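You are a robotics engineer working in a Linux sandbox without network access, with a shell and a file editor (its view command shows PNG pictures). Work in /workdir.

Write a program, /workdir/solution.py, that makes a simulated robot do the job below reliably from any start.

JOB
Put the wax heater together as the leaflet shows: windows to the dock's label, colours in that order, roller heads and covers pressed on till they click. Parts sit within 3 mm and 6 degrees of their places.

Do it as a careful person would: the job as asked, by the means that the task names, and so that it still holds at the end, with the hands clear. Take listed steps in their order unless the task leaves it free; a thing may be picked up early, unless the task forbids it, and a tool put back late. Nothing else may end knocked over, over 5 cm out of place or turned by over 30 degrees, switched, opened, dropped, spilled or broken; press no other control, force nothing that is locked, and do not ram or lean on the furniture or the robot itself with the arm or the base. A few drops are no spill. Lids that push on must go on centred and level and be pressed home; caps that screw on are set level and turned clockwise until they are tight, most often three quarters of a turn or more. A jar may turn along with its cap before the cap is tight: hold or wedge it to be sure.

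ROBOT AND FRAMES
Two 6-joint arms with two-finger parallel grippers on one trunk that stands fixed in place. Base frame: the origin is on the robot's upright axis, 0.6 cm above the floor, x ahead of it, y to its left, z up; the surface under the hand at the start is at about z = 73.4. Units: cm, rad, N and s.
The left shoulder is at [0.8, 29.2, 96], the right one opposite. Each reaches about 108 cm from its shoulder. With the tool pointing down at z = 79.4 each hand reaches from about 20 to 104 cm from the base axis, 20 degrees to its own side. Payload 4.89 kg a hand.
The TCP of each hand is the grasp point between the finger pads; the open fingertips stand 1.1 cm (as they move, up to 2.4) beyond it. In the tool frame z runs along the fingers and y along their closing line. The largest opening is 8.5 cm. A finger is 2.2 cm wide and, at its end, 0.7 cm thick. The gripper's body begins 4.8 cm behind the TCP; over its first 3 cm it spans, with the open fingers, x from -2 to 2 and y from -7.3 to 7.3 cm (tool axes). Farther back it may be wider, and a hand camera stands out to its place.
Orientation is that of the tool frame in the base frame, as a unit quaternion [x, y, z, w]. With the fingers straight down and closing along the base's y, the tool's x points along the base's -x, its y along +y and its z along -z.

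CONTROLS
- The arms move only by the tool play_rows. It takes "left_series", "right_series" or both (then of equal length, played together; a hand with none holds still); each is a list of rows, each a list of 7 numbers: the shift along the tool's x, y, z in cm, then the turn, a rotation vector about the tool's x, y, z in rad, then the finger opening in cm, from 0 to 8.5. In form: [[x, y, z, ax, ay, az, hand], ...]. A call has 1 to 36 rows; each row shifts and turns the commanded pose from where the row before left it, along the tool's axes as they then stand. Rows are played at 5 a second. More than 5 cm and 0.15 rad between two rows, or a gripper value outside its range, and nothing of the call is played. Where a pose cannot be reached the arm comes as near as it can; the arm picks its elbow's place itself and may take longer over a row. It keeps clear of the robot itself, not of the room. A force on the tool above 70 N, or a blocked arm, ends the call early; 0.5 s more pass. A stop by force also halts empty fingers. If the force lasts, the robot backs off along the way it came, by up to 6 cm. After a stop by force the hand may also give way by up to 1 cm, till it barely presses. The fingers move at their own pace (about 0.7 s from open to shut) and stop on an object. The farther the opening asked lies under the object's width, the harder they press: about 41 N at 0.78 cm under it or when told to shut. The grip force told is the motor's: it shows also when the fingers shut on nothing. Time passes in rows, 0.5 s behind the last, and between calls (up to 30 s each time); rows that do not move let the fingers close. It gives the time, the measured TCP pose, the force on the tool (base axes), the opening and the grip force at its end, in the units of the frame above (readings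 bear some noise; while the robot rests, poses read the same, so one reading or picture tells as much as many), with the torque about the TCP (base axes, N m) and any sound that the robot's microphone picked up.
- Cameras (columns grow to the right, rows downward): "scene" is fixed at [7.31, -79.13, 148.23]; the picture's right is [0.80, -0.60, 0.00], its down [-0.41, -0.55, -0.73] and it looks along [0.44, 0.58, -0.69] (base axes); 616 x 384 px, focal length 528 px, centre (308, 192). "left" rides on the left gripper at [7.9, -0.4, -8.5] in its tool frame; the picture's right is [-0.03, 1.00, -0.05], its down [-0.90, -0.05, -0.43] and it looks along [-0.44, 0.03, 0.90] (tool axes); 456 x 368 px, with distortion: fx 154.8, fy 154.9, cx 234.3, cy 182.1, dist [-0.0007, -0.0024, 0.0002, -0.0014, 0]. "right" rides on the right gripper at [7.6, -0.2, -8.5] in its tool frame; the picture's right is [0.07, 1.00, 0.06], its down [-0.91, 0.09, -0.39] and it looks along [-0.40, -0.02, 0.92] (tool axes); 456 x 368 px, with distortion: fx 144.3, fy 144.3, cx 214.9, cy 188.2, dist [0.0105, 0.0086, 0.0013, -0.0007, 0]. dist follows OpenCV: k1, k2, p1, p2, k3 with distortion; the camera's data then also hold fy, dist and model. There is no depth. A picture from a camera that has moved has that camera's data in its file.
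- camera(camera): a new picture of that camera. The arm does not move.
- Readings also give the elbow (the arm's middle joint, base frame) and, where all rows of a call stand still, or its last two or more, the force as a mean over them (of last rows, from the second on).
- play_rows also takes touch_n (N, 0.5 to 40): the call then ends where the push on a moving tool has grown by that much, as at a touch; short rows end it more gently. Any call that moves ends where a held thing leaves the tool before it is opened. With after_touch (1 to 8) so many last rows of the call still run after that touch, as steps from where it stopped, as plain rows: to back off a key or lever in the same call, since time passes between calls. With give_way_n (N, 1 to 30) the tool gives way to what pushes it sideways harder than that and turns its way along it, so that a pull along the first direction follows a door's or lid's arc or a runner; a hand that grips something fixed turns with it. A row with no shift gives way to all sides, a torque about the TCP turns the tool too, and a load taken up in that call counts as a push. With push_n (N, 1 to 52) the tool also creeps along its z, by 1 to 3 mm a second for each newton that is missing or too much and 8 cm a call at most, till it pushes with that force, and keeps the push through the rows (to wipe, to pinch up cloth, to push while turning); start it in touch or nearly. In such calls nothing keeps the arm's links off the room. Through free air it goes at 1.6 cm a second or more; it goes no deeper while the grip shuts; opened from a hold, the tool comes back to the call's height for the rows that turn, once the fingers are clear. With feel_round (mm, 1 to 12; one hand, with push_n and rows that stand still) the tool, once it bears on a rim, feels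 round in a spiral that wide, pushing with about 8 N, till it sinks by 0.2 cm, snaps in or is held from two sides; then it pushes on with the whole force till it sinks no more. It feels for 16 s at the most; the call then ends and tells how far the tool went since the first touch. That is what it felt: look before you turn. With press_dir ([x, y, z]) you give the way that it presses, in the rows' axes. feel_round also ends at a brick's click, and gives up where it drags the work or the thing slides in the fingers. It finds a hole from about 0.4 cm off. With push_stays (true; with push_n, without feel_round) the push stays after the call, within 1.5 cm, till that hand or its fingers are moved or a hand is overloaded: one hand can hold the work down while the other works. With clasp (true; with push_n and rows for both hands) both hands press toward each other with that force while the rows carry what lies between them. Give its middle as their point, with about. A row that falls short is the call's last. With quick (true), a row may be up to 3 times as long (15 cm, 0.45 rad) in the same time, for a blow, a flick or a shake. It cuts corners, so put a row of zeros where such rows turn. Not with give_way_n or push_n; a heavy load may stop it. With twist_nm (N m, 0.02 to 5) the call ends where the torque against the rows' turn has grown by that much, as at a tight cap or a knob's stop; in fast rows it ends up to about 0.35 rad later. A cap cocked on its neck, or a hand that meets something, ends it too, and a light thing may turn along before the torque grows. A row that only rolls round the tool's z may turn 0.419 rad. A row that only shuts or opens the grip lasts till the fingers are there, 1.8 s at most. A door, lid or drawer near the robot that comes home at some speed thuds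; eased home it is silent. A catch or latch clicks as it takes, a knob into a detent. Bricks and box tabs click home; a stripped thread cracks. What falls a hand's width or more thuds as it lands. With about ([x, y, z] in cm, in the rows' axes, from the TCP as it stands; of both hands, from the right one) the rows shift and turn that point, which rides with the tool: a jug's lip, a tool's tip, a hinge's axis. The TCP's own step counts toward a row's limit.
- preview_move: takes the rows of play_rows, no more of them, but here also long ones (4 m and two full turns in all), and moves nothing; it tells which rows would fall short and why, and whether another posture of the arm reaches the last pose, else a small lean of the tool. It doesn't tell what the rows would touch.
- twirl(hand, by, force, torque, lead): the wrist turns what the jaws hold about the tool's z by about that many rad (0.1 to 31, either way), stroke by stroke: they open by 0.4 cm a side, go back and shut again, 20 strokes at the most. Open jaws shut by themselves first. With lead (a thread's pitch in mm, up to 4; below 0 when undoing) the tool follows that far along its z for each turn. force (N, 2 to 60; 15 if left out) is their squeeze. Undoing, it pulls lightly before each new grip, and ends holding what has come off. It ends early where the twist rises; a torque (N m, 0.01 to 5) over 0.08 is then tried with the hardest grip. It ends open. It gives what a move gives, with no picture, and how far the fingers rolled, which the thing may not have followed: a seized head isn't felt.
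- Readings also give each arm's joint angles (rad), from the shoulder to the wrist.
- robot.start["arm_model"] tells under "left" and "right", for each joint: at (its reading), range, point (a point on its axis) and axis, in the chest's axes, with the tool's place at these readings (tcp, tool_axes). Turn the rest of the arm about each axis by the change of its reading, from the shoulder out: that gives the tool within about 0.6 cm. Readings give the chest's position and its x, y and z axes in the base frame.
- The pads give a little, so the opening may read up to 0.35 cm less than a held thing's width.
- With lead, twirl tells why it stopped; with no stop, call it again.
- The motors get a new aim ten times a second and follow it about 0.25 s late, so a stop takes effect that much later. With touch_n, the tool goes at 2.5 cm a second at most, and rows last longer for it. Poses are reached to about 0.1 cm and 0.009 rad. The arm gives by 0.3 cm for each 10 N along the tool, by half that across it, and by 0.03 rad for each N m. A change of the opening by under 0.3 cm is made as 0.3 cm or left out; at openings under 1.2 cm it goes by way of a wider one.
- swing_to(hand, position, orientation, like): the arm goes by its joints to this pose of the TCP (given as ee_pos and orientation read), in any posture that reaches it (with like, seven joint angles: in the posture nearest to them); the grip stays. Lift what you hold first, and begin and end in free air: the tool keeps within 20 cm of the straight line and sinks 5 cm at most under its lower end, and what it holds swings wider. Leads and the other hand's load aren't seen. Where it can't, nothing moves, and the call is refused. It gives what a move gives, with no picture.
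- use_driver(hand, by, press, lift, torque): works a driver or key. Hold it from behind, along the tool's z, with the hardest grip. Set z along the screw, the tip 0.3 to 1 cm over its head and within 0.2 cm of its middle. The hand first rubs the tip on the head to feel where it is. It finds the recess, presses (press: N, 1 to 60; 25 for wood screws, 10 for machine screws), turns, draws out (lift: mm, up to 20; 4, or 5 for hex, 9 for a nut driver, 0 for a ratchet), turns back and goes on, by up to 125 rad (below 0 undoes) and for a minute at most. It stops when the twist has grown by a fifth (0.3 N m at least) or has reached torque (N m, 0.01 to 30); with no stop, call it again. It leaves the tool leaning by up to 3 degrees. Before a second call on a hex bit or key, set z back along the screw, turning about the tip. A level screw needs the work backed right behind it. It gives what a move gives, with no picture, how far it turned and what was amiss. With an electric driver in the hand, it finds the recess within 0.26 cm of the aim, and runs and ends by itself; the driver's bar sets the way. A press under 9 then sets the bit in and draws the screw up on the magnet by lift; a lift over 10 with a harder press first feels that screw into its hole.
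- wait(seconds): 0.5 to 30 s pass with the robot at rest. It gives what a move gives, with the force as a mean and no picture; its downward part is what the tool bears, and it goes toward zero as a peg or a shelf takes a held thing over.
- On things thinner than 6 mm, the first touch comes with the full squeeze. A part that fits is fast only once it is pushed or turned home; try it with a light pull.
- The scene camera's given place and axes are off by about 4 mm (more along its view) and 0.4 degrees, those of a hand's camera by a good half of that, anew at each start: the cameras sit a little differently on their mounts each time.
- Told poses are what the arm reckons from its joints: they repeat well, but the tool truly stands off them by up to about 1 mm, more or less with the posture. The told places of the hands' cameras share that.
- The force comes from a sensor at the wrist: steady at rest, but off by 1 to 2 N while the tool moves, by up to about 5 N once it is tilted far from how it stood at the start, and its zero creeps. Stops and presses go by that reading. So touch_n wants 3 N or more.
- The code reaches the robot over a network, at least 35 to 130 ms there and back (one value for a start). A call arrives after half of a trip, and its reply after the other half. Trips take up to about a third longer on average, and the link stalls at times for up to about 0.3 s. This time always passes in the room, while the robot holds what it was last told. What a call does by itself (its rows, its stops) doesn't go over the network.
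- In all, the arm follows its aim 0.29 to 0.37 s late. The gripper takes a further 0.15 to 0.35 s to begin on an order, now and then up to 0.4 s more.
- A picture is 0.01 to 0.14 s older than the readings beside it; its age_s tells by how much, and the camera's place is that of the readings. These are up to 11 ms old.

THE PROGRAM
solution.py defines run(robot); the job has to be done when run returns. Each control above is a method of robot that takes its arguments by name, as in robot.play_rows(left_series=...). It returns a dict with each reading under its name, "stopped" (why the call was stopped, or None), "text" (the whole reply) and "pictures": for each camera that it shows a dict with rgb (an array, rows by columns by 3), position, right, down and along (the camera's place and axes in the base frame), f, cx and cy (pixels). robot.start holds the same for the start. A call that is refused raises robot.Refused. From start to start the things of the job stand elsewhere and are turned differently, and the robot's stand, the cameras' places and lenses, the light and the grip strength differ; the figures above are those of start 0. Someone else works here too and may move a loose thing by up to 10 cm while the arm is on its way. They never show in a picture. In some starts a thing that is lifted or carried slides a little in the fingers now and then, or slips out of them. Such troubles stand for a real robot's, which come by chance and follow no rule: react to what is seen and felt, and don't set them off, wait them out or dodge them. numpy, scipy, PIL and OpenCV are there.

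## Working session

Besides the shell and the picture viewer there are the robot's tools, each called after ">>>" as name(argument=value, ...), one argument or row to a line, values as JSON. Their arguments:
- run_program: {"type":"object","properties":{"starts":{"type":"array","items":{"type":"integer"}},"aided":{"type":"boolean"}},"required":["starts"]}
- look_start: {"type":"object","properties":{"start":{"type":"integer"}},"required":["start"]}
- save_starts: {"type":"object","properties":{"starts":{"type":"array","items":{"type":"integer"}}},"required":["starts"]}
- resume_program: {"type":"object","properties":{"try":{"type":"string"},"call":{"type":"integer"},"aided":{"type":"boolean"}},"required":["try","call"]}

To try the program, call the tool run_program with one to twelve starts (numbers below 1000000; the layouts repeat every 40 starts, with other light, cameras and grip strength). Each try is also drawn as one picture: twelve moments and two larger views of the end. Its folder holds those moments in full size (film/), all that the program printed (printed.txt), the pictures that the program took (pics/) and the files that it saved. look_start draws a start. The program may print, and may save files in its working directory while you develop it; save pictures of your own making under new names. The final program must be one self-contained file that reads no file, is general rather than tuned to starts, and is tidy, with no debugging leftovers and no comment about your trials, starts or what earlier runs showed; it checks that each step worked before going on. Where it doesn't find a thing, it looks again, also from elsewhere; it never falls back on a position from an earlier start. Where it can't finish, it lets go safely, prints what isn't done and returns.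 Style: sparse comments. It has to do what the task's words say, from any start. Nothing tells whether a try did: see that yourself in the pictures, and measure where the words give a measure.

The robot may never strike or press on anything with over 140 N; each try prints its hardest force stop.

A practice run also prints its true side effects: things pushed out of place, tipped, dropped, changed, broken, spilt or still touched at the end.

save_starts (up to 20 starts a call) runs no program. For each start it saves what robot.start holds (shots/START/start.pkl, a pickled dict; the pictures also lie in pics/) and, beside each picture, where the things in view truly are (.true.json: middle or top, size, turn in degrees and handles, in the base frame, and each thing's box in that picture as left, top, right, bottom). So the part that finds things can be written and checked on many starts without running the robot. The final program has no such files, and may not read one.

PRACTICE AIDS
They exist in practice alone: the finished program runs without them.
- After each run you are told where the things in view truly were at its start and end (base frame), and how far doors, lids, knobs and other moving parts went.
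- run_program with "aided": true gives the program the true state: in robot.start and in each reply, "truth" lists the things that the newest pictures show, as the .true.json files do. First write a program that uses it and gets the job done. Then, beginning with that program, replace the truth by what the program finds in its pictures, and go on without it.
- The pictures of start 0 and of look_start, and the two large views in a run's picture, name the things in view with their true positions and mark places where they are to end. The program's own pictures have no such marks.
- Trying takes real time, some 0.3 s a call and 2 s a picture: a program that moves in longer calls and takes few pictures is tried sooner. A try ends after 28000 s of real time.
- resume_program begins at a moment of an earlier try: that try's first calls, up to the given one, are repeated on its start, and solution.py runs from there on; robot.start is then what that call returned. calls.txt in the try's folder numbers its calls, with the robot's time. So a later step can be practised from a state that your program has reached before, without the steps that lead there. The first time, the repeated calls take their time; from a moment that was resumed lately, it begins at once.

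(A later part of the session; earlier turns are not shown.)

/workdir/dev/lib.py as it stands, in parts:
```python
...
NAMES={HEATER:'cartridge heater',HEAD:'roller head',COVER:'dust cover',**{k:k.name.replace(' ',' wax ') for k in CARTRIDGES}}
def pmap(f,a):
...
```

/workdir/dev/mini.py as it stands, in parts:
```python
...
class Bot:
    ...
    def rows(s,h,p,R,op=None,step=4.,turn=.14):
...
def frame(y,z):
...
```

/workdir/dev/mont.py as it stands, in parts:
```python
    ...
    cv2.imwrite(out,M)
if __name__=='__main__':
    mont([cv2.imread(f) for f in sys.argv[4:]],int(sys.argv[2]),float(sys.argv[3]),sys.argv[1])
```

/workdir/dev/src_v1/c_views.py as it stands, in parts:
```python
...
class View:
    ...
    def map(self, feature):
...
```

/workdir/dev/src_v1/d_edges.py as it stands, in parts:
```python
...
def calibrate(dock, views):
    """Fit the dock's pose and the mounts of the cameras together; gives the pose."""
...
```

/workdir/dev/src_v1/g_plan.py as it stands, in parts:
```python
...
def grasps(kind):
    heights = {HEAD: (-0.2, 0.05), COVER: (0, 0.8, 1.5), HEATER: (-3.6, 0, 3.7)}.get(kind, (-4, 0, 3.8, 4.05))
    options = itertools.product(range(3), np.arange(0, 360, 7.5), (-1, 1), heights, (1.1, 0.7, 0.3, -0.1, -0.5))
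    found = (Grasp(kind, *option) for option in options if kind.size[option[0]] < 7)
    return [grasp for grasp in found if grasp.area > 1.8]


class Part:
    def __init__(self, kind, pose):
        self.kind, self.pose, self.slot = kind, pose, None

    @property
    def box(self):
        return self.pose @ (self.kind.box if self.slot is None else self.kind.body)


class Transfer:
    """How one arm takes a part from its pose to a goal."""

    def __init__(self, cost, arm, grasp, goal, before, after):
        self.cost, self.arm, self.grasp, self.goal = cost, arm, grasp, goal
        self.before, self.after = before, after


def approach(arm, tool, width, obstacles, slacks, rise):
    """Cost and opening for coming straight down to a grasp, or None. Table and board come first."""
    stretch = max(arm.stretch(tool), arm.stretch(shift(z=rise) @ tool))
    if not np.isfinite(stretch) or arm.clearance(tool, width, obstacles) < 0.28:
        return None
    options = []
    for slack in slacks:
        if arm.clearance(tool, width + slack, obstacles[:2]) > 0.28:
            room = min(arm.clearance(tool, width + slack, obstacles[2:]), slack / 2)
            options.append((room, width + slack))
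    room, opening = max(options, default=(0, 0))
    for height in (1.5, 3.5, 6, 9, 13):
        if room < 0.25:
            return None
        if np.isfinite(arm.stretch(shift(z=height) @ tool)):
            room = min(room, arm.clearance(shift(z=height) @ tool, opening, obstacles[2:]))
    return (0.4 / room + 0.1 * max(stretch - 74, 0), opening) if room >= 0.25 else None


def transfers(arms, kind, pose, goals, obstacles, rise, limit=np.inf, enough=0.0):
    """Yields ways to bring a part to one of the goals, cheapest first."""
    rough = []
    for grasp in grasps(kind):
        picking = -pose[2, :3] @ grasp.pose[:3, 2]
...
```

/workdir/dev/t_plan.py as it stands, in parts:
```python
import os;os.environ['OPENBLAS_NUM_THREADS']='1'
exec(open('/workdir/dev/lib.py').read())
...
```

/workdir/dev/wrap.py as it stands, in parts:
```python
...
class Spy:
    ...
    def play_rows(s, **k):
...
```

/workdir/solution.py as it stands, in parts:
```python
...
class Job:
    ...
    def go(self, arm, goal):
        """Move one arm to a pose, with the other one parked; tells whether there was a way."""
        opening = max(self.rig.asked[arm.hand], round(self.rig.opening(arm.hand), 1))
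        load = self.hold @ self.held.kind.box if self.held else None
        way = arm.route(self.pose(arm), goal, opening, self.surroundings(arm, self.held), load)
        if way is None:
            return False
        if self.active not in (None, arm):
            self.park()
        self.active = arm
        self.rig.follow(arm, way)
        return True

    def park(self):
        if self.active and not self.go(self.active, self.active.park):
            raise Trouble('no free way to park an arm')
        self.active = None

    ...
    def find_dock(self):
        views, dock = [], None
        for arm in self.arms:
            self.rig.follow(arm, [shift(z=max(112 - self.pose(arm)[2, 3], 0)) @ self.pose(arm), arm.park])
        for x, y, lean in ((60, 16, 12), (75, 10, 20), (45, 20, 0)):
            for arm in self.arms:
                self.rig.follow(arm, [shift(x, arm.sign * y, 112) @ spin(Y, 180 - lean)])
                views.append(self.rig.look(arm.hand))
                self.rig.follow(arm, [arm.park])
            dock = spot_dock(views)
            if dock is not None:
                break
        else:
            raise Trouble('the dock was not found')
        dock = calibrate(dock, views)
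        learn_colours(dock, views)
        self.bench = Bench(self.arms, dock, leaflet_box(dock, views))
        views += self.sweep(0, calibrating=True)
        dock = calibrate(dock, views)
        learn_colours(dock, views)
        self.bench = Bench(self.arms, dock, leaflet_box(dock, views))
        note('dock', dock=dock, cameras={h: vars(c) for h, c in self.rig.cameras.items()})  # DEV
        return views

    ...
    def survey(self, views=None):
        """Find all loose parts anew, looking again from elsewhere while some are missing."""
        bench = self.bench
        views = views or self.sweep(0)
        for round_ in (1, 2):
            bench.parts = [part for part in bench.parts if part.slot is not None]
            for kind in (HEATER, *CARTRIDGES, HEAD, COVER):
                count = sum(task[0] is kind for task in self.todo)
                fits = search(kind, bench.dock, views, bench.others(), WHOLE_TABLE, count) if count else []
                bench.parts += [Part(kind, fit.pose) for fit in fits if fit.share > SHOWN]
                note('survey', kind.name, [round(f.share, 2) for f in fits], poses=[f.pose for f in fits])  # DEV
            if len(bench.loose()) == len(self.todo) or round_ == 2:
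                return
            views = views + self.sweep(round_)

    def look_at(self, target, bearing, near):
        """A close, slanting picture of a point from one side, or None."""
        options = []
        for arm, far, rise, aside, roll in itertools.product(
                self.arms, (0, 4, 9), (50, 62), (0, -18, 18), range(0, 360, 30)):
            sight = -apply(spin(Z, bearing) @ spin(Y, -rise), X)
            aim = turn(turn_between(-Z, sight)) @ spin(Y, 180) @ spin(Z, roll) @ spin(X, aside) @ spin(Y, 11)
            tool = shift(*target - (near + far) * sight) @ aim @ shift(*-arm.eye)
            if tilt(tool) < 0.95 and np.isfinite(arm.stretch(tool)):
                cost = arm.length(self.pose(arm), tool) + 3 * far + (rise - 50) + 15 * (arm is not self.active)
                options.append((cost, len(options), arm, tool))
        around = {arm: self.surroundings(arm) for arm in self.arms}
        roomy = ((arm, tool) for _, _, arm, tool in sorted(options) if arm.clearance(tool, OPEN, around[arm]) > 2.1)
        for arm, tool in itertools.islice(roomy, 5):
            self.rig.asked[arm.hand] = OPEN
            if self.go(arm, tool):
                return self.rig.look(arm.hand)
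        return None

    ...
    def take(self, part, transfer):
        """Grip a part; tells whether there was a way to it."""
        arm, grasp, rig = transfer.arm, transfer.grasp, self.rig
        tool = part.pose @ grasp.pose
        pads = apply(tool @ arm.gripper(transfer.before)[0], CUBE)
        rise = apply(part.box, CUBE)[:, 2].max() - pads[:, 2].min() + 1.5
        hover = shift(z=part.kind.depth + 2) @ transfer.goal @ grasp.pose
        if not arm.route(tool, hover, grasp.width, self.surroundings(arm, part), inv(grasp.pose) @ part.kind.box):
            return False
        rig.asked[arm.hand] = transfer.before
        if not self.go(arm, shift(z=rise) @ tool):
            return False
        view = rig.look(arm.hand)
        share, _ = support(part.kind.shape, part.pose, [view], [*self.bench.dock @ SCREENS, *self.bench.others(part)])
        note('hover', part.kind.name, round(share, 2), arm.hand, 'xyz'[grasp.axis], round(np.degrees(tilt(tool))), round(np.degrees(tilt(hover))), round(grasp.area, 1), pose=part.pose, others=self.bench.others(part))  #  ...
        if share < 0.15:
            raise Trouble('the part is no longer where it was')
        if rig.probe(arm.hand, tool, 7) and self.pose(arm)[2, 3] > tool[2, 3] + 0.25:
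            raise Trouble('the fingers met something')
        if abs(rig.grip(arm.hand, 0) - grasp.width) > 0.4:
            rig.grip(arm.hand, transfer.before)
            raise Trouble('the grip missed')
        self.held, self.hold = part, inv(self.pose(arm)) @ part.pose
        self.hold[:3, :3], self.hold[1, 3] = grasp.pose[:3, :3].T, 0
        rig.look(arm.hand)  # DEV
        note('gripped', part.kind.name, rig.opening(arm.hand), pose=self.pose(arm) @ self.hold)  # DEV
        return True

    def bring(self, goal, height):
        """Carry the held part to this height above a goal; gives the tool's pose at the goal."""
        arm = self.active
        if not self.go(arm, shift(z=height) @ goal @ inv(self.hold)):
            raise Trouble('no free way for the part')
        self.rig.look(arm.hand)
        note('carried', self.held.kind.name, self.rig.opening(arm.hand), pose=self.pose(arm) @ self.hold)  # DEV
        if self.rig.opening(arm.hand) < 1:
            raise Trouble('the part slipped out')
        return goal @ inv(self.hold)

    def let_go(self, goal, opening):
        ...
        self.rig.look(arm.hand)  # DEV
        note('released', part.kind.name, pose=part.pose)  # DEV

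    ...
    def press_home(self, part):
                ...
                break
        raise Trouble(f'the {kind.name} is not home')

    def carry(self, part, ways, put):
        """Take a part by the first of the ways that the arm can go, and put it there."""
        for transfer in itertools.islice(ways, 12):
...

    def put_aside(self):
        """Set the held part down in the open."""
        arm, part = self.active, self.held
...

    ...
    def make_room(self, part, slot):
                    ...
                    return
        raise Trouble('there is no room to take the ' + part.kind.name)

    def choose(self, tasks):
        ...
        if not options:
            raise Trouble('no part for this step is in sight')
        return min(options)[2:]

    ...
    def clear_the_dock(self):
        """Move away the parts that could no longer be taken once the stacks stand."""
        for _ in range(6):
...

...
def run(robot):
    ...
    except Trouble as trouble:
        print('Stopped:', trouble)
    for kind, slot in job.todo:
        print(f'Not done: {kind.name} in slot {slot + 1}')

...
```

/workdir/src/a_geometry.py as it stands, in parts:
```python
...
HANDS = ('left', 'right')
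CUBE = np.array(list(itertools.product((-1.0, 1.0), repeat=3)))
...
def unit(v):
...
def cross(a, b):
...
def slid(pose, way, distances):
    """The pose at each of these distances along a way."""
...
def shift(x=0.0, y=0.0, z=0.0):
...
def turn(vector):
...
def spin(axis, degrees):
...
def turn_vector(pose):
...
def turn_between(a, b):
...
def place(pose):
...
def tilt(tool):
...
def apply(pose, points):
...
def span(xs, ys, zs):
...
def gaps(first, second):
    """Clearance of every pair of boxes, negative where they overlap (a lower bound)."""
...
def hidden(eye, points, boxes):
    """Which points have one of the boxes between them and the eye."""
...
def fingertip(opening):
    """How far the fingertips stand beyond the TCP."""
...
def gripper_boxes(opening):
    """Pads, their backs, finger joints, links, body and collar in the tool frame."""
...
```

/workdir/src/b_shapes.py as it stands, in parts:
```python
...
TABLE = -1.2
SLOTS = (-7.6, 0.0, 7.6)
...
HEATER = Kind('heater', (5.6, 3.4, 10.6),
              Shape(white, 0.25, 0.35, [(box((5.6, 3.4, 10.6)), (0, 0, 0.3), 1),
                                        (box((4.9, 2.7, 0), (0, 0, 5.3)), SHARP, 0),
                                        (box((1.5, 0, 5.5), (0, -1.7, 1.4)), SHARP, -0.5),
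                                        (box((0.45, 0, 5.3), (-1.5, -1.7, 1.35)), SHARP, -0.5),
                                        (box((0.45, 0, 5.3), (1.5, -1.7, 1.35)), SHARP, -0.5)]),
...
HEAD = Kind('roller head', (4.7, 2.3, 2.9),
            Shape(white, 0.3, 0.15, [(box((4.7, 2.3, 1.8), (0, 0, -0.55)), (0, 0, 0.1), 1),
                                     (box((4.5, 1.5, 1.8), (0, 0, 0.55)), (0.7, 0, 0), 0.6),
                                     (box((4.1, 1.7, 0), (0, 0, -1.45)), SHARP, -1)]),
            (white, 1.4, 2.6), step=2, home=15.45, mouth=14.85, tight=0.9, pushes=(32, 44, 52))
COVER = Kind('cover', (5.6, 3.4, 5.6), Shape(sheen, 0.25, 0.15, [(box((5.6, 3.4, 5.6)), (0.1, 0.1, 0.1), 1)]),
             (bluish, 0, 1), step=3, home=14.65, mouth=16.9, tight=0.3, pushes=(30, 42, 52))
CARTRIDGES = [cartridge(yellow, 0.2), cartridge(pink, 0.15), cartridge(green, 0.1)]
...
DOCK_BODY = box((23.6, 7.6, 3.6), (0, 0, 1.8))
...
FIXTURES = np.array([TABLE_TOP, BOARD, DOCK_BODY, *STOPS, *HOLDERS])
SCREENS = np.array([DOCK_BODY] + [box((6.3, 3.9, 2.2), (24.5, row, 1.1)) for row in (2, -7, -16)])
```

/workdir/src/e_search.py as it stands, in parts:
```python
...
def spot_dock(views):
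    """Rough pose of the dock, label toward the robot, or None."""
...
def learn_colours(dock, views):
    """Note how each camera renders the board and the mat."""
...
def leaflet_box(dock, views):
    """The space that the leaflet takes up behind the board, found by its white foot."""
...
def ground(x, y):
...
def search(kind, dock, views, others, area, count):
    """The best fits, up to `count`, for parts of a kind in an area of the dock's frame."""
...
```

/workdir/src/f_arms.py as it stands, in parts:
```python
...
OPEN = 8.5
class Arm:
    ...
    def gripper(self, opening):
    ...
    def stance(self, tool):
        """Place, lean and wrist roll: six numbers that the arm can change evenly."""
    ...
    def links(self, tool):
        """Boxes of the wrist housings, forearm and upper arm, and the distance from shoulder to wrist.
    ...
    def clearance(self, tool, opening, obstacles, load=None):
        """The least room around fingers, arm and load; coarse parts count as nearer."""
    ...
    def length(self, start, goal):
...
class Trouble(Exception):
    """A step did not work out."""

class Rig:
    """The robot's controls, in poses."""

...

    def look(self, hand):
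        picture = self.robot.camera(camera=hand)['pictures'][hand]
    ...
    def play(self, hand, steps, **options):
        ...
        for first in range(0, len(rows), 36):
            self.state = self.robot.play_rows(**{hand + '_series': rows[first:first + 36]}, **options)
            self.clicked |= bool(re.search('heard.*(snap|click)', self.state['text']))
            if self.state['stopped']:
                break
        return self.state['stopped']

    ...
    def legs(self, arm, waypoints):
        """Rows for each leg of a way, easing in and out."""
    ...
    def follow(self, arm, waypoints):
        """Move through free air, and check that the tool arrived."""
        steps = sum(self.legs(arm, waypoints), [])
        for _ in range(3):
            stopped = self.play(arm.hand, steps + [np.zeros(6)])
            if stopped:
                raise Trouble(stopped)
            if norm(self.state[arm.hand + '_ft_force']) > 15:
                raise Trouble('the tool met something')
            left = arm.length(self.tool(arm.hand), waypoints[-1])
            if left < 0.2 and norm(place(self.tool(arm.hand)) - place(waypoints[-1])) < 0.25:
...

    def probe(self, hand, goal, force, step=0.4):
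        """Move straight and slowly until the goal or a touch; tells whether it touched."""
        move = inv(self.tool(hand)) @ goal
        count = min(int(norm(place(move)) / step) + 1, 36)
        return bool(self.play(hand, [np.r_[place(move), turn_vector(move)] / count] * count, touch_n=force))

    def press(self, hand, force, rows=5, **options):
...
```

View /tmp/m.png

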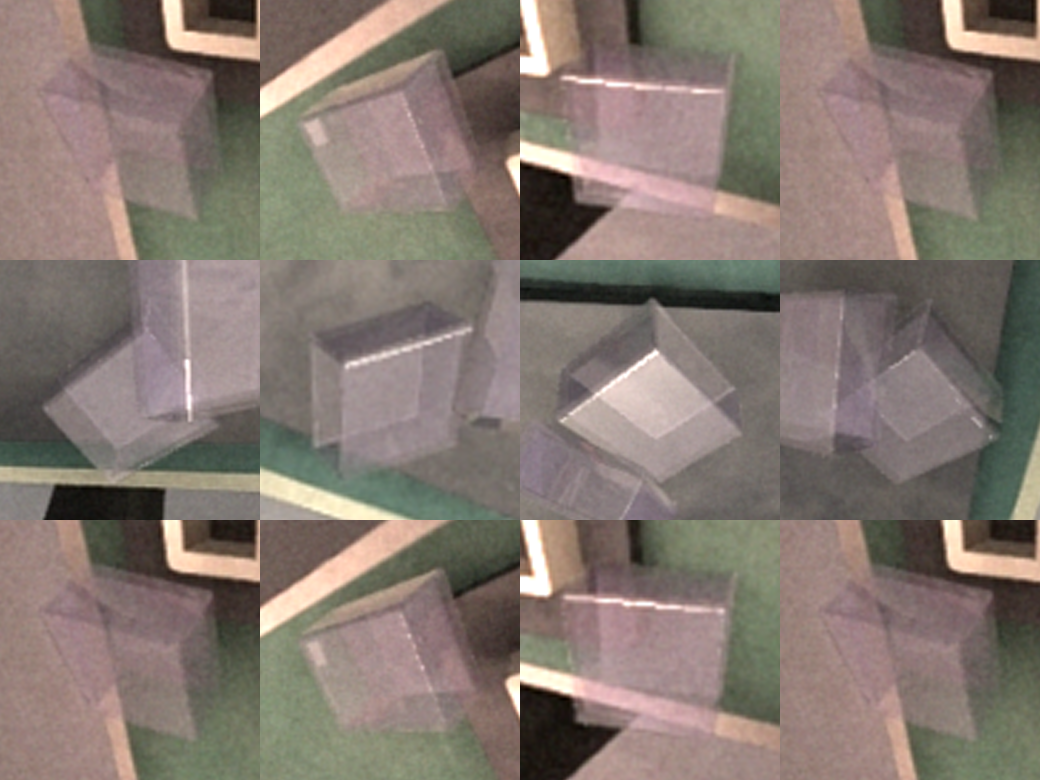

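```bash
cd /workdir && python3 - <<'E'
p='src/g_plan.py';s=open(p).read()
a=s.index("class Part:")
s=s[:a]+'''class Part:
    def __init__(self, kind, pose):
        self.kind, self.pose, self.slot, self.moves = kind, pose, None, 0

    @property
    def box(self):
        return self.pose @ (self.kind.box if self.slot is None else self.kind.body)


class Transfer:
    """How one arm takes a part from its pose to a goal, with the openings before and after."""

    def __init__(self, cost, arm, grasp, goal, before, after):
        self.cost, self.arm, self.grasp, self.goal = cost, arm, grasp, goal
        self.before, self.after = before, after


def way_out(tool):
    """The steepest way up along which the pads slide past a part."""
    return unit(Z - tool[2, 1] * tool[:3, 1])


def approach(arm, tool, width, obstacles, slacks, rise, least=0.25):
    """Cost and opening for coming down to a grasp, or None. Table and board come first in `obstacles`."""
    if arm.clearance(tool, width, obstacles) < least + 0.03:
        return None
    path = slid(tool, way_out(tool), (0, rise, 1.5, 3.5, 6, 9, 13))
    stretch = arm.stretch(path)
    if np.isinf(stretch[1]):
        return None
    room, opening = -1, None
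    for slack in slacks:
        if slack / 2 > room and arm.clearance(tool, width + slack, obstacles[:2]) > least + 0.03:
            around = arm.clearance(path[np.isfinite(stretch)], width + slack, obstacles[2:]).min()
            room, opening = max((room, opening), (min(around, slack / 2), width + slack))
    return (0.4 / max(room, 0.1) + 0.1 * max(stretch[:2].max() - 74, 0), opening) if room >= least else None


def transfers(arms, kind, pose, goals, obstacles, rise, limit=np.inf, enough=0.0, least=0.25, puts=None):
    """Yields ways to bring a part to one of the goals, cheapest first to within `enough`."""
    options = grasps(kind)
    ups = np.array([pose, *goals])[:, 2, :3].T
    down = -np.array([grasp.pose[:3, 2] for grasp in options]) @ ups
    fine = (down > [0.42] + [0.2] * len(goals)) & (np.array([grasp.centre for grasp in options]) @ ups > -0.3)
    lean = np.arccos(np.clip(down, 0, 1))
    costs = (np.array([grasp.cost + 3 * pose[2, grasp.axis] ** 2 for grasp in options])[:, None]
             + lean[:, :1] ** 2 + lean[:, 1:] ** 3)
    pairs = np.argwhere(fine[:, :1] & fine[:, 1:] & (costs < limit))
    ready, picks, puts = [], {}, {} if puts is None else puts
    for i, j in pairs[np.argsort(costs[tuple(pairs.T)], kind='stable')]:
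        grasp, goal = options[i], goals[j]
        while ready and ready[0].cost < costs[i, j] + 1.5 + enough:
            yield ready.pop(0)
        for arm in arms:
            if (arm, i) not in picks and puts.get((arm, i, j), True):
                picks[arm, i] = approach(arm, pose @ grasp.pose, grasp.width, obstacles, (2.0, 1.4, 0.9), 7, least)
            if picks.get((arm, i)) and (arm, i, j) not in puts:
                puts[arm, i, j] = approach(arm, goal @ grasp.pose, grasp.width, obstacles, (1.4, 0.7), rise)
            pick, put = picks.get((arm, i)), puts.get((arm, i, j))
            if pick and put:
                turning = norm((arm.stance(pose @ grasp.pose) - arm.stance(goal @ grasp.pose))[3:])
                ready.append(Transfer(costs[i, j] + pick[0] + put[0] + 0.08 * turning, arm, grasp, goal, pick[1], put[1]))
                ready.sort(key=lambda transfer: transfer.cost)
    yield from ready


class Bench:
    """What is known of the things on the table."""

    def __init__(self, arms, dock, leaflet):
        self.arms, self.dock, self.parts = arms, dock, []
        towel, other_job = span((-53, -22), (16, 40), (TABLE, 7)), span((64, 120), (-25, 60), (TABLE, 27))
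        self.fixed = [*dock @ FIXTURES, leaflet, dock @ towel, dock @ other_job]

    def loose(self, kind=None):
        return [part for part in self.parts if part.slot is None and kind in (None, part.kind)]

    def others(self, part=None):
        return [other.box for other in self.parts if other is not part]

    def obstacles(self, part=None):
        return np.array([*self.fixed, *self.others(part)])

    def risk(self, points):
        """How badly a fall from these points could end: worse from high up and near the table's edge."""
        x, y, z = np.moveaxis(apply(inv(self.dock), points), -1, 0)
        edge = np.minimum(y + 24.8, x + 53)
        return z / 10 + 8 * np.exp(np.minimum((0.8 * z + 2 - edge) / 4, 1))

    def seats(self, kind, slot):
        seat = self.dock @ shift(SLOTS[slot], 0, kind.home)
        return [seat] if kind is HEATER else [seat, seat @ spin(Z, 180)]

    def sits_in(self, part, slot):
        """The seat in whose mouth the part already stands the right way round, or None."""
        for seat in self.seats(part.kind, slot):
            off = inv(seat) @ part.pose
            if norm(off[:2, 3]) < 0.5 and abs(off[2, 3]) < part.kind.depth + 0.1 and norm(turn_vector(off)) < 0.12:
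                return seat
        return None

    def to_seat(self, part, slot, pose=None, **options):
        return transfers(self.arms, part.kind, part.pose if pose is None else pose, self.seats(part.kind, slot),
                         self.obstacles(part), part.kind.depth + 2, **options)

    def free_spots(self, part):
        """Level places with the most room around them, as x and y in the dock's frame."""
        spots = np.array(list(itertools.product([-42, -38, *range(-24, 19, 3), 38, 42, 46], range(-14, 7, 2))), float)
        room = gaps([box((1, 1, 20), (x, y, 9)) for x, y in spots], inv(self.dock) @ self.obstacles(part)[2:]).min(1)
        cost = (0.04 * norm((spots - (0, -12)) * (1, 2), axis=1) - 0.5 * np.minimum(room, 9)
                + 0.03 * norm(spots - place(inv(self.dock) @ part.pose)[:2], axis=1))
        chosen = []
        for k in np.argsort(cost):
            if room[k] > 4.5 and all(norm(spots[k] - other) > 9 for other in chosen):
                chosen.append(spots[k])
        return chosen[:6]

    def free_poses(self, part):
        """Yields groups of resting poses in the open, the handiest first."""
        standing, lying, on_edge = [np.eye(4)], [spin(X, 90), spin(X, -90)], [spin(Y, 90), spin(Y, -90)]
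        rests = (standing, lying, on_edge) if part.kind.size[2] > 7 else (lying, standing, on_edge)
        spots, things = self.free_spots(part), self.obstacles(part)[2:]
        for group, some in itertools.product(rests, (spots[:2], spots[2:])):
            poses = [self.dock @ shift(x, y, ground(x, y) + abs(rest[2, :3]) @ part.kind.size / 2) @ spin(Z, degrees) @ rest
                     for (x, y), rest, degrees in itertools.product(some, group, (0, 45, -45, 90, -90, 135, -135, 180))]
            yield [pose for pose in poses if gaps(pose @ part.kind.box, things).min() > 1.5
                   and norm(place(pose) - place(part.pose)) + 5 * norm(turn_vector(inv(pose) @ part.pose)) > 5]

    def to_free_spot(self, part, slot, least):
        """Yields ways to set a part down, if possible where it can well be taken to its seat."""
        groups, puts = list(self.free_poses(part)), {}
        for limit, goals in itertools.product((3.8, 6, None), groups):
            if limit:
                goals = [goal for goal in goals if any(self.to_seat(part, slot, goal, limit=limit, enough=9, puts=puts))]
            yield from itertools.islice(transfers(self.arms, part.kind, part.pose, goals, self.obstacles(part), 6,
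                                                  enough=0.5, least=least), 10)

    def can_take(self, part, least=0.25):
        return any(approach(arm, part.pose @ grasp.pose, grasp.width, self.obstacles(part), (0.9,), 7, least)
                   for grasp in grasps(part.kind) for arm in self.arms
                   if tilt(part.pose @ grasp.pose) < 1.13 and part.pose[2, :3] @ grasp.centre > -0.3)

    def gets_shut_in(self, part):
        """Whether the stacks on the dock will leave too little room to take this part."""
        if gaps(part.box, self.dock @ DOCK_BODY).min() > 8:
            return False
        stacks = [self.dock @ span((x - 2.8, x + 2.8), (-1.7, 1.7), (0, part.kind.mouth + 0.6)) for x in SLOTS]
        staying = [other.box for other in self.loose() if other is not part and other.kind.step >= part.kind.step]
        ways = (approach(arm, part.pose @ grasp.pose, grasp.width, np.array([*self.fixed, *stacks, *staying]), (1.4,), 7)
                for grasp in grasps(part.kind) for arm in self.arms
                if grasp.axis < 2 and grasp.area > 2.5 and tilt(part.pose @ grasp.pose) < 0.8)
        return not any(way and way[0] < 0.9 for way in ways)
'''
s=s.replace('''    return [grasp for grasp in found if grasp.area > 1.8]
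''','''    bodies = [gripper_boxes(min(width, OPEN))[6:] for width in kind.size]
    return [grasp for grasp in found if grasp.area > 1.8 and gaps(grasp.pose @ bodies[grasp.axis], kind.box).min() > 0.3]
''')
open(p,'w').write(s)
E
cat > src/h_job.py <<'E'


# ---------------------------------------------------------------- the job

WHOLE_TABLE = ((-51, 58), (-27, 16))
ORDER = (1, 0, 2)
TASKS = [(kind or CARTRIDGES[slot], slot) for kind in (HEATER, None, HEAD, COVER) for slot in ORDER]
PECKS = [(0, 0), (0.25, 0), (-0.25, 0), (0, 0.22), (0, -0.22), (0.5, 0), (-0.5, 0),
         (0.25, 0.22), (-0.25, 0.22), (0.25, -0.22), (-0.25, -0.22), (0.75, 0), (-0.75, 0), (0, 0)]
SHOWN = 0.3
MISHAPS = 8


def slip(kind, eye, before, after):
    """How far a held part's foot has moved, in units of what the hand's camera can tell."""
    foot = -Z * kind.size / 2
    move, sight = apply(after, foot) - apply(before, foot), unit(apply(before, foot) - eye)
    return np.hypot(norm(cross(move, sight)) / 0.22, move @ sight / 0.8)


class Job:
    def __init__(self, robot):
        self.rig = Rig(robot)
        self.arms = self.rig.arms
        self.bench = self.active = None
        self.held = self.hold = self.seen = None
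        self.todo, self.phantoms, self.sweeps = list(TASKS), [], 0

    # moving about

    def pose(self, arm):
        return self.rig.tool(arm.hand)

    def surroundings(self, arm, held=None):
        """Obstacles on the way, and a layer over the table for whatever may stand there unknown."""
        bench, other = self.bench, self.arms[1 - self.arms.index(arm)]
        tall = any(kind.step < 2 for kind, _ in self.todo)
        known = held and len(bench.loose()) == len(self.todo)
        layer = bench.dock @ span((-52, 60), (-26, 30), (-3, TABLE if known else 11.2 if tall else 3.5))
        return np.array([*bench.obstacles(held), *other.park @ other.gripper(OPEN), *other.links(other.park)[0]]), [layer]

    def roomy(self, arm, tools):
        return arm.clearance(tools, OPEN, np.vstack(self.surroundings(arm)))

    def go(self, arm, goal):
        """Move one arm to a pose, with the other one parked; tells whether there was a way."""
        opening = max(self.rig.asked[arm.hand], round(self.rig.opening(arm.hand), 1))
        load = (self.hold @ self.held.kind.box, self.bench.risk) if self.held else ()
        way = route(arm, self.pose(arm), goal, opening, *self.surroundings(arm, self.held), *load)
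        if way is None:
            return False
        if self.active not in (None, arm):
            self.park()
        self.active = arm
        self.rig.follow(arm, way)
        return True

    def park(self):
        if self.active and not self.go(self.active, self.active.park):
            raise Trouble('no free way to park an arm')
        self.active = None

    def back_off(self, distance):
        tool = self.pose(self.active)
        path = slid(tool, way_out(tool), np.linspace(0, distance, 6))
        path = path[np.isfinite(self.active.stretch(path))]
        if len(path):
            self.rig.follow(self.active, path[-1:])

    def open_wide(self, arm):
        """Open the fingers out of the camera's way, where there is room for that."""
        if arm.clearance(self.pose(arm), OPEN, self.bench.obstacles()) > 0.5:
            self.rig.asked[arm.hand] = OPEN

    def look_from(self, arm, tool):
        self.open_wide(arm)
        if not self.go(arm, tool):
            return None
        if self.rig.asked[arm.hand] != OPEN:
            self.rig.grip(arm.hand, OPEN)
        return self.rig.look(arm.hand)

    # looking

    def find_dock(self):
        views, dock = [], None
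        for arm in self.arms:
            self.rig.follow(arm, [shift(z=max(112 - self.pose(arm)[2, 3], 0)) @ self.pose(arm), arm.park])
        for x, y, lean in ((60, 16, 12), (75, 10, 20), (45, 20, 0)):
            for arm in self.arms:
                self.rig.follow(arm, [shift(x, arm.sign * y, 112) @ spin(Y, 180 - lean)])
                views.append(self.rig.look(arm.hand))
                self.rig.follow(arm, [arm.park])
            dock = spot_dock(views)
            if dock is not None:
                break
        else:
            raise Trouble('the dock was not found')
        self.measure_dock(dock, views)
        views += self.sweep([(0, -13, 23, 0, 20), (3, 0, 25, 75, 0), (-3, 0, 25, -75, 0)])
        self.measure_dock(self.bench.dock, views)
        note('dock', dock=self.bench.dock, cameras={h: vars(c) for h, c in self.rig.cameras.items()})  # DEV
        return views

    def measure_dock(self, dock, views):
        dock = calibrate(dock, views)
        learn_colours(dock, views)
        self.bench = Bench(self.arms, dock, leaflet_box(dock, views))

    def sweep(self, extra=()):
        """Pictures of the whole table, each half by the nearer hand, from a little elsewhere each time."""
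        views, aside = [], (0, 3, -3)[self.sweeps % 3]
        self.sweeps += 1
        stands = [(x + aside, y + aside, 31, 0, -5) for x, y in ((41, -20), (41, 4), (24, 4), (24, -20), (7, -20), (7, 4))]
        for arm in sorted(self.arms, key=lambda arm: arm is not self.active):
            for x, y, z, yaw, lean in [*stands, *extra]:
                tools = np.array([self.bench.dock @ shift(-arm.sign * x, y - back * (1 if y > -15 else -1), z)
                                  @ spin(Z, 90 - arm.sign * yaw) @ spin(Y, 180 - lean - (0 if yaw or y < -15 else 2.5 * back))
                                  @ shift(*-arm.eye) for back in range(0, 25, 2)])
                looks = (self.look_from(arm, tool) for tool in tools[self.roomy(arm, tools) > 1])
                views += itertools.islice(filter(None, looks), 1)
        return views

    def survey(self, views=None):
        """Find all loose parts anew, looking again from elsewhere while some are missing."""
        bench = self.bench
        views = views or self.sweep()
        for last in (False, True):
            bench.parts = [part for part in bench.parts if part.slot is not None]
            for kind in (HEATER, *CARTRIDGES, HEAD, COVER):
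                count = sum(task[0] is kind for task in self.todo)
                fits = search(kind, bench.dock, views, bench.others(), WHOLE_TABLE, count) if count else []
                bench.parts += [Part(kind, fit.pose) for fit in fits if fit.share > SHOWN]
                note('survey', kind.name, [round(f.share, 2) for f in fits], poses=[f.pose for f in fits])  # DEV
            if len(bench.loose()) == len(self.todo) or last:
                return
            views = views + self.sweep()

    def look_at(self, target, bearing, near, screens):
        """A close, slanting picture of a point from one side, or None."""
        tools, costs, options = [], [], []
        for far, rise, aside, roll in itertools.product((0, 4, 9), (50, 62, 76), (0, -18, 18), range(0, 360, 30)):
            sight = -apply(spin(Z, bearing) @ spin(Y, -rise), X)
            eye = target - (near + far) * sight
            tools.append(shift(*eye) @ turn(turn_between(-Z, sight)) @ spin(Y, 180) @ spin(Z, roll) @ spin(X, aside) @ spin(Y, 11))
            costs.append(3 * far + 1.3 * (rise - 50))
        costs = costs + 50 * hidden(target, place(np.array(tools)), screens)
        for arm in self.arms:
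            own = tools @ shift(*-arm.eye)
            total = costs + arm.length(self.pose(arm), own) + 15 * (arm is not self.active)
            options += [(total[k], arm, own[k]) for k in np.flatnonzero((tilt(own) < 0.95) & (self.roomy(arm, own) > 2.1))]
        options.sort(key=lambda option: option[0])
        return next(filter(None, (self.look_from(arm, tool) for _, arm, tool in options[:5])), None)

    def inspect(self, part):
        """Look at a part from close by to get its exact pose and which way round it lies."""
        kind, bench, views = part.kind, self.bench, []
        level = part.pose[:3, abs(part.pose[2, :3]).argmin()]
        for first in (45, 0):
            bearings = np.degrees(np.arctan2(level[1], level[0])) + first + np.arange(0, 360, 90)
            views += filter(None, [self.look_at(place(part.pose), bearing, 15 + 0.7 * kind.size[2], bench.others(part))
                                   for bearing in bearings])
            if len(views) < 2:
                continue
            fit, margin = examine(kind, part.pose, bench.dock, views, bench.others(part))
            note('inspect', kind.name, len(views), round(fit.share, 2), round(margin, 2), before=part.pose, pose=fit.pose, others=bench.others(part))  # DEV
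            if fit.share < SHOWN:
                break
            if margin > 1.2 or not first:
                part.pose = fit.pose
                return
        raise Lost(f'the {kind.name} is not where it was seen')

    # handling

    def take(self, part, transfer):
        """Grip a part; tells whether there was a way to it and on to its goal."""
        arm, grasp, rig, bench, kind = transfer.arm, transfer.grasp, self.rig, self.bench, part.kind
        tool, hover = part.pose @ grasp.pose, shift(z=kind.depth + 2) @ transfer.goal @ grasp.pose
        if not route(arm, tool, hover, grasp.width, *self.surroundings(arm, part), inv(grasp.pose) @ kind.box, bench.risk):
            return False
        up = way_out(tool)
        rise = (apply(part.box, CUBE) @ up).max() - (apply(tool @ arm.gripper(transfer.before)[0], CUBE) @ up).min() + 1.5
        rig.asked[arm.hand] = transfer.before
        if not self.go(arm, shift(*rise * up) @ tool):
            return False
        share, _ = support(kind.shape, part.pose, [rig.look(arm.hand)], [*bench.dock @ SCREENS, *bench.others(part)])
        note('hover', part.kind.name, round(share, 2), arm.hand, 'xyz'[grasp.axis], round(np.degrees(tilt(tool))), round(np.degrees(tilt(hover))), round(grasp.area, 1), pose=part.pose, others=self.bench.others(part))  # DEV
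        if share < 0.12:
            raise Lost(f'the {kind.name} has been moved')
        if rig.probe(arm.hand, tool, 7) and (place(self.pose(arm)) - place(tool)) @ up > 0.25:
            raise Lost('the fingers met something')
        if abs(rig.grip(arm.hand, 0) - grasp.width) > 0.4:
            rig.grip(arm.hand, transfer.before)
            raise Lost('the grip missed')
        hold = inv(self.pose(arm)) @ part.pose
        hold[:3, :3], hold[1, 3] = grasp.pose[:3, :3].T, 0
        self.seen, share = fit_in_hand(kind, rig.look(arm.hand), hold)
        note('gripped', part.kind.name, rig.opening(arm.hand), round(share, 2), round(slip(kind, arm.eye, hold, self.seen), 1), pose=self.pose(arm) @ hold)  # DEV
        self.held, self.hold = part, self.seen if share > 0.5 and slip(kind, arm.eye, hold, self.seen) > 1.7 else hold
        return True

    def watch_hold(self):
        """Check that the part is still in the fingers, and follow it if it has slid."""
        arm, kind = self.active, self.held.kind
        seen, share = fit_in_hand(kind, self.rig.look(arm.hand), self.seen)
        note('carried', kind.name, self.rig.opening(arm.hand), round(share, 2), round(slip(kind, arm.eye, self.seen, seen), 1), pose=self.pose(arm) @ self.hold)  # DEV
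        if self.rig.opening(arm.hand) < 1:
            raise Lost(f'the {kind.name} slipped out')
        if share > 0.45 and min(slip(kind, arm.eye, before, seen) for before in (self.seen, self.hold)) > 1:
            self.hold, self.seen = seen, seen
            note('SLID', kind.name, pose=self.pose(arm) @ self.hold)  # DEV

    def bring(self, goal, height):
        """Carry the held part to this height above a goal."""
        if not self.go(self.active, shift(z=height) @ goal @ inv(self.hold)):
            raise Trouble('no free way for the ' + self.held.kind.name)
        self.watch_hold()

    def let_go(self, pose, opening):
        self.rig.grip(self.active.hand, opening)
        part, self.held = self.held, None
        part.pose = pose
        self.back_off(4.5)
        self.rig.look(self.active.hand)  # DEV
        note('released', part.kind.name, pose=part.pose)  # DEV

    def set_down(self, goal, opening):
        self.bring(goal, 2)
        self.rig.probe(self.active.hand, shift(z=-1) @ goal @ inv(self.hold), 4, 0.15)
        self.held.moves += 1
        self.let_go(goal, opening)

    def lower(self, target, rim):
        """Lower the held part toward the tool's `target` and push, unless it stands as high as on the `rim`.

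        Gives whether it is home, and the height at which it bore a light push.
        """
        kind, rig, hand = self.held.kind, self.rig, self.active.hand

        def left():
            return rig.tool(hand)[2, 3] - target[2, 3]

        def tell(what):  # DEV
            note('  ' + what, self.bench.dock[:3, :3].T @ (place(rig.tool(hand)) - place(target)), rig.state[hand + '_ft_force'], rig.clicked, (rig.state['stopped'] or '')[:17])  # DEV
        rig.probe(hand, shift(z=left()) @ target, 5, 0.2)
        tell('over')  # DEV
        if left() > kind.depth - 0.6:
            rig.probe(hand, shift(z=kind.depth - 0.6) @ target, 4, 0.15)
            tell('mouth')  # DEV
        if 0.3 < left() < kind.depth - 0.3:
            rig.probe(hand, target, 35 if kind.tight > 1 else 10, 0.3)
            tell('lower')  # DEV
        if left() > kind.tight + 0.9:
            return False, np.inf
        rig.press(hand, 20)
        tell('light')  # DEV
        height = left()
        for force in kind.pushes if height < rim - 0.08 or kind is COVER else ():
            if not (rig.clicked and left() < 0.15):
                rig.press(hand, force)
                tell('press')  # DEV
            if not kind.clicks and left() < 0.15:
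                break
        return rig.clicked if kind.clicks else abs(left()) < 0.25, height

    def seat(self, goal, opening):
        """Bring the held part to its seat, feel for the mouth, and push it home."""
        part, kind = self.held, self.held.kind
        self.bring(goal, kind.depth + 2)
        self.rig.clicked, rim = False, np.inf
        for across, along in PECKS:
            target = goal @ inv(self.hold)
            home, height = self.lower(shift(*across * cross(Z, target[:3, 1]) + along * target[:3, 1]) @ target, rim)
            if home or (not kind.clicks and (self.pose(self.active) - target)[2, 3] < kind.depth - 1.2):
                break
            note('PECK', kind.name, round(height, 2))  # DEV
            rim = min(rim, height)
            self.back_off(1.0)
            if (self.pose(self.active) - target)[2, 3] > kind.depth:
                self.watch_hold()
        else:
            raise Trouble(f'the {kind.name} does not go into its seat')
        self.let_go(goal, opening)
        if not home:
            self.press_home(part, goal, kind.tight)

    def press_home(self, part, seat, height):
        """Press with the shut fingers on a part that stands up to `height` above its seat."""
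        rig, kind = self.rig, part.kind
        part.pose, rig.clicked = shift(z=height) @ seat, False
        arms = sorted(self.arms, key=lambda arm: arm is not self.active)
        for lean, arm, yaw in itertools.product((0, 10, -10, 20, -20), arms, (0, 180, 90, -90)):
            tool = (shift(z=kind.size[2] / 2 + abs(lean) / 70) @ seat @ spin(X, lean) @ spin(Z, yaw) @ spin(Y, 180)
                    @ shift(z=-fingertip(0)))
            if arm.clearance(tool, 0, self.bench.obstacles(part)) > 0.3 and self.go(arm, shift(z=height + 1.5) @ tool):
                rig.grip(arm.hand, 0)
                rig.probe(arm.hand, shift(z=-0.6) @ tool, 5, 0.25)
                for force in (20, *kind.pushes):
                    if not rig.clicked:
                        rig.press(arm.hand, force)
                left = self.pose(arm)[2, 3] - tool[2, 3]
                note('PRESSED', kind.name, round(left, 2), rig.clicked)  # DEV
                part.pose = seat
                self.back_off(3)
                if rig.clicked or abs(left) < 0.35:
                    return
                break
        raise Lost(f'the {kind.name} is not home')

    def carry(self, part, ways, put):
        """Take a part by the first of the ways that the arm can go, and put it there."""
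        for transfer in itertools.islice(ways, 40):
            if self.take(part, transfer):
                put(transfer.goal, transfer.after)
                return True
        return False

    def put_aside(self):
        """Set the held part down in the open."""
        arm, part = self.active, self.held
        width, obstacles = round(self.rig.opening(arm.hand), 1), self.bench.obstacles(part)
        for goal in sorted(sum(self.bench.free_poses(part), []), key=lambda goal: tilt(goal @ inv(self.hold)) > 1):
            way = approach(arm, goal @ inv(self.hold), width, obstacles, (1.4, 0.7), 6)
            if way and self.go(arm, shift(z=2) @ goal @ inv(self.hold)):
                return self.set_down(goal, way[1])
        return self.set_down(part.pose, width + 0.9)

    def get_clear(self):
        """After a mishap, take the hand back and empty it."""
        arm = self.active
        if arm is None:
            return
        self.rig.play(arm.hand, np.zeros((8, 6)))
        if self.rig.opening(arm.hand) < 1:
            self.held = None
        self.rig.give_way(arm)
        if self.held:
            self.put_aside()
        else:
            self.back_off(3)

    def make_room(self, part, slot):
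        """Set a part down in the open, or else a neighbour that is in the way."""
        bench = self.bench
        near = sorted(bench.loose(), key=lambda other: gaps(other.box, part.box).min() - (other is part))
        for least, other in itertools.product((0.25, -0.1), near[:4]):
            if other.moves < 3 and gaps(other.box, part.box).min() < 9 and bench.can_take(other, least):
                if other is not part:
                    self.inspect(other)
                note('MOVE', other.kind.name, least)  # DEV
                if self.carry(other, bench.to_free_spot(other, slot, least), self.set_down):
                    return
        raise Lost('there is no room to take the ' + part.kind.name)

    def choose(self, tasks):
        """The part and the slot that are easiest to do now."""
        options = []
        for kind, slot in dict(reversed(tasks)).items():
            for part in self.bench.loose(kind):
                transfer = next(self.bench.to_seat(part, slot, enough=0.5), None)
                cost = transfer.cost + (transfer.arm is not self.active) if transfer else 99 - self.bench.can_take(part)
                on_dock = gaps(part.box, self.bench.dock @ DOCK_BODY @ np.diag([1, 1, 12, 1])).min() < 0
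                options.append((cost - 200 * on_dock, len(options), part, slot))
        if not options:
            raise Lost('no part for this step is in sight')
        return min(options)[2:]

    def advance(self):
        """Seat one part of the step at hand, or make room for that."""
        tasks = [task for task in self.todo if task[0].step == self.todo[0][0].step]
        part, slot = self.choose(tasks)
        self.inspect(part)
        for kind, other in tasks:
            seat = self.bench.sits_in(part, other) if kind is part.kind else None
            if seat is not None:
                self.press_home(part, seat, (part.pose - seat)[2, 3])
                slot = other
                break
        else:
            if not self.carry(part, self.bench.to_seat(part, slot), self.seat):
                self.make_room(part, slot)
                return
        part.slot = slot
        self.todo.remove((part.kind, slot))

    def clear_the_dock(self):
        """Move away the parts that could no longer be taken once the stacks stand."""
        for part in filter(self.bench.gets_shut_in, self.bench.loose()):
            self.inspect(part)
            if self.bench.gets_shut_in(part) and self.bench.can_take(part):
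                note('MOVE', part.kind.name, 'early')  # DEV
                self.carry(part, self.bench.to_free_spot(part, 1, 0.25), self.set_down)

    def work(self):
        if restore(self):  # DEV
            self.find_dock = lambda: 0  # DEV
        mishaps, cleared, lost = 0, False, False
        if self.bench is None:
            self.survey(self.find_dock())
        troubled = False
        while self.todo and mishaps <= MISHAPS:
            try:
                if troubled:
                    self.get_clear()
                if lost:
                    self.survey()
                troubled = lost = False
                keep(self)  # DEV
                if not cleared and self.todo[0][0] is HEATER:
                    self.clear_the_dock()
                    cleared = True
                self.advance()
            except Trouble as trouble:
                note('TROUBLE', trouble)  # DEV
                mishaps, lost, troubled = mishaps + 1, troubled or isinstance(trouble, Lost), True
        self.park()


def run(robot):
    job = Job(robot)
    try:
        job.work()
    except Trouble as trouble:
        print('Stopped:', trouble)
    for kind, slot in job.todo:
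        print(f'Not done: {kind.name} in slot {slot + 1}')
E
python3 - <<'E'
p='/workdir/src/f_arms.py';s=open(p).read()
s=s.replace('''class Rig:
''','''class Lost(Trouble):
    """Things may no longer be where they were seen."""


class Rig:
''')
s=s.replace('''            self.state = self.robot.play_rows(**{hand + '_series': rows[first:first + 36]}, **options)
''','''            try:
                self.state = self.robot.play_rows(**{hand + '_series': rows[first:first + 36]}, **options)
            except self.robot.Refused as refusal:
                raise Trouble(refusal) from None
''')
s=s.replace('''        steps = sum(self.legs(arm, waypoints), [])
        for _ in range(3):
            stopped = self.play(arm.hand, steps + [np.zeros(6)])
            if stopped:
                raise Trouble(stopped)
            if norm(self.state[arm.hand + '_ft_force']) > 15:
                raise Trouble('the tool met something')
''','''        steps = sum(self.legs(arm, waypoints), [])
        for _ in range(3):
            stopped = self.play(arm.hand, steps + [np.zeros(6)])
            if stopped or norm(self.force(arm.hand)) > 15:
                raise Lost(stopped or 'the tool met something')
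''')
s=s.replace('''    def look(self, hand):''','''    def force(self, hand):
        return np.array(self.state[hand + '_ft_force'])

    def look(self, hand):''')
s=s.replace('''    def probe(self, hand''','''    def give_way(self, arm):
        """Yield to whatever pushes on the tool."""
        for _ in range(8):
            if norm(self.force(arm.hand)) > 9:
                self.play(arm.hand, [np.r_[0.4 * unit(self.force(arm.hand)) @ self.tool(arm.hand)[:3, :3], 0, 0, 0]])

    def probe(self, hand''')
s=s.replace('''        count = min(int(norm(place(move)) / step) + 1, 36)
        return bool(self.play(hand, [np.r_[place(move), turn_vector(move)] / count] * count, touch_n=force))
''','''        count = min(int(max(norm(place(move)) / step, norm(turn_vector(move)) / 0.03)) + 1, 36)
        stopped = self.play(hand, [np.r_[place(move), turn_vector(move)] / count] * count, touch_n=force)
        if stopped and 'left the tool' in stopped:
            raise Lost(stopped)
        return bool(stopped)
''')
open(p,'w').write(s)
E
cat > dev/mock.py <<'E'
# kinematic mock: python3 dev/mock.py [layouts]
import os;os.environ['OPENBLAS_NUM_THREADS']='1'
src=open('/workdir/dev/t_plan.py').read();exec(src[:src.index('def one')])
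OUT=[]
def note(tag,*a,**k): OUT.append((tag,*a))
def keep(j): pass
def restore(j): return False
class MRig:
    def __init__(s,B):
        s.arms=B.arms;s.T={a.hand:a.park for a in s.arms};s.asked=dict.fromkeys(HANDS,OPEN);s.clicked=False;s.state={'left_ft_force':0,'right_ft_force':0,'stopped':None};s.rows=0;s.risk=[];s.w=0;s.legs=[]
    def tool(s,h): return s.T[h]
    def opening(s,h): return s.asked[h] or s.w
    def look(s,h): return 1
    def grip(s,h,o): s.asked[h]=o;return s.opening(h)
    def play(s,*a): pass
    def give_way(s,*a): pass
    def follow(s,arm,W):
        if s.job.held: s.legs.append(len(W))
        for w in W:
            n=int(arm.length(s.T[arm.hand],w))+3;s.rows+=n
            if s.job.held: s.risk+=list(s.job.bench.risk(place(arm.tool(np.linspace(arm.stance(s.T[arm.hand]),arm.stance(w),n))@s.job.hold)))
            s.T[arm.hand]=w
    def probe(s,h,g,*a): s.T[h]=g;return False
    def press(s,h,f): s.clicked=True
support=lambda *a:(1,1)
fit_in_hand=lambda k,v,h:(h,1)
class F: share=1
def examine(k,P,*a): f=F();f.pose=P;return f,9
_route=route;ST=[0,0,0.]
def route(*a,**k):
    t=time.time();w=_route(*a,**k);ST[w is None]+=1;ST[2]+=time.time()-t;return w
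class MJob(Job):
    def __init__(s,B):
        s.rig=MRig(B);s.rig.job=s;s.arms=B.arms;s.bench=B;s.active=s.held=s.hold=s.seen=None;s.todo=list(TASKS);s.phantoms=[];s.sweeps=0
    def survey(s,*a): OUT.append(('sweep',len(s.sweep())))
    def take(s,p,t): s.rig.w=t.grasp.width;return Job.take(s,p,t)
MISHAPS=1
def one(i):
    OUT.clear();ST[:]=0,0,0;J=MJob(bench(i));t0=time.time();J.survey()
    try: J.work()
    except Trouble as t: OUT.append(('STOP',t))
    o=' '.join(f"{a[3][0]}{a[4]}{a[5]}/{a[6]}" if a[0]=='hover' else f'v{a[2]}' if a[0]=='inspect' else ' '.join(map(str,a)) for a in OUT if a[0].isupper() or (a[0]=='hover' and os.environ.get('V')) or (a[0]=='inspect' and a[2]<3) or (a[0]=='sweep' and a[1]<12))
    return f'{i}: left {len(J.todo)} rows {J.rig.rows} risk {np.mean(J.rig.risk):.1f}x{len(J.rig.risk)} legs {np.mean(J.rig.legs):.1f} routes {ST[0]}/{ST[1]} {ST[2]:.0f}s cpu {time.time()-t0:.0f}s {o}'
if __name__=='__main__':
    [grasps(k) for k in NAMES]
    print('\n'.join(pmap(one,[int(a) for a in sys.argv[1:]] or range(40))))
E
time python3 dev/mock.py 0 3 6 8
```

```text
0: left 0 rows 1571 risk 2.5x276 legs 3.5 routes 108/2 7s cpu 13s 
3: left 0 rows 1947 risk 2.2x422 legs 3.9 routes 135/9 19s cpu 34s MOVE roller head 0.25 MOVE roller head 0.25 MOVE cover 0.25
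6: left 0 rows 2021 risk 2.1x414 legs 3.6 routes 129/25 18s cpu 41s MOVE cover early MOVE cover early MOVE roller head 0.25
8: left 10 rows 630 risk 1.8x70 legs 2.8 routes 57/6 7s cpu 14s MOVE roller head early MOVE cover early TROUBLE no free way to park an arm TROUBLE no free way to park an arm STOP no free way to park an arm
real	0m56.892s
user	1m41.269s
sys	0m2.768s
```

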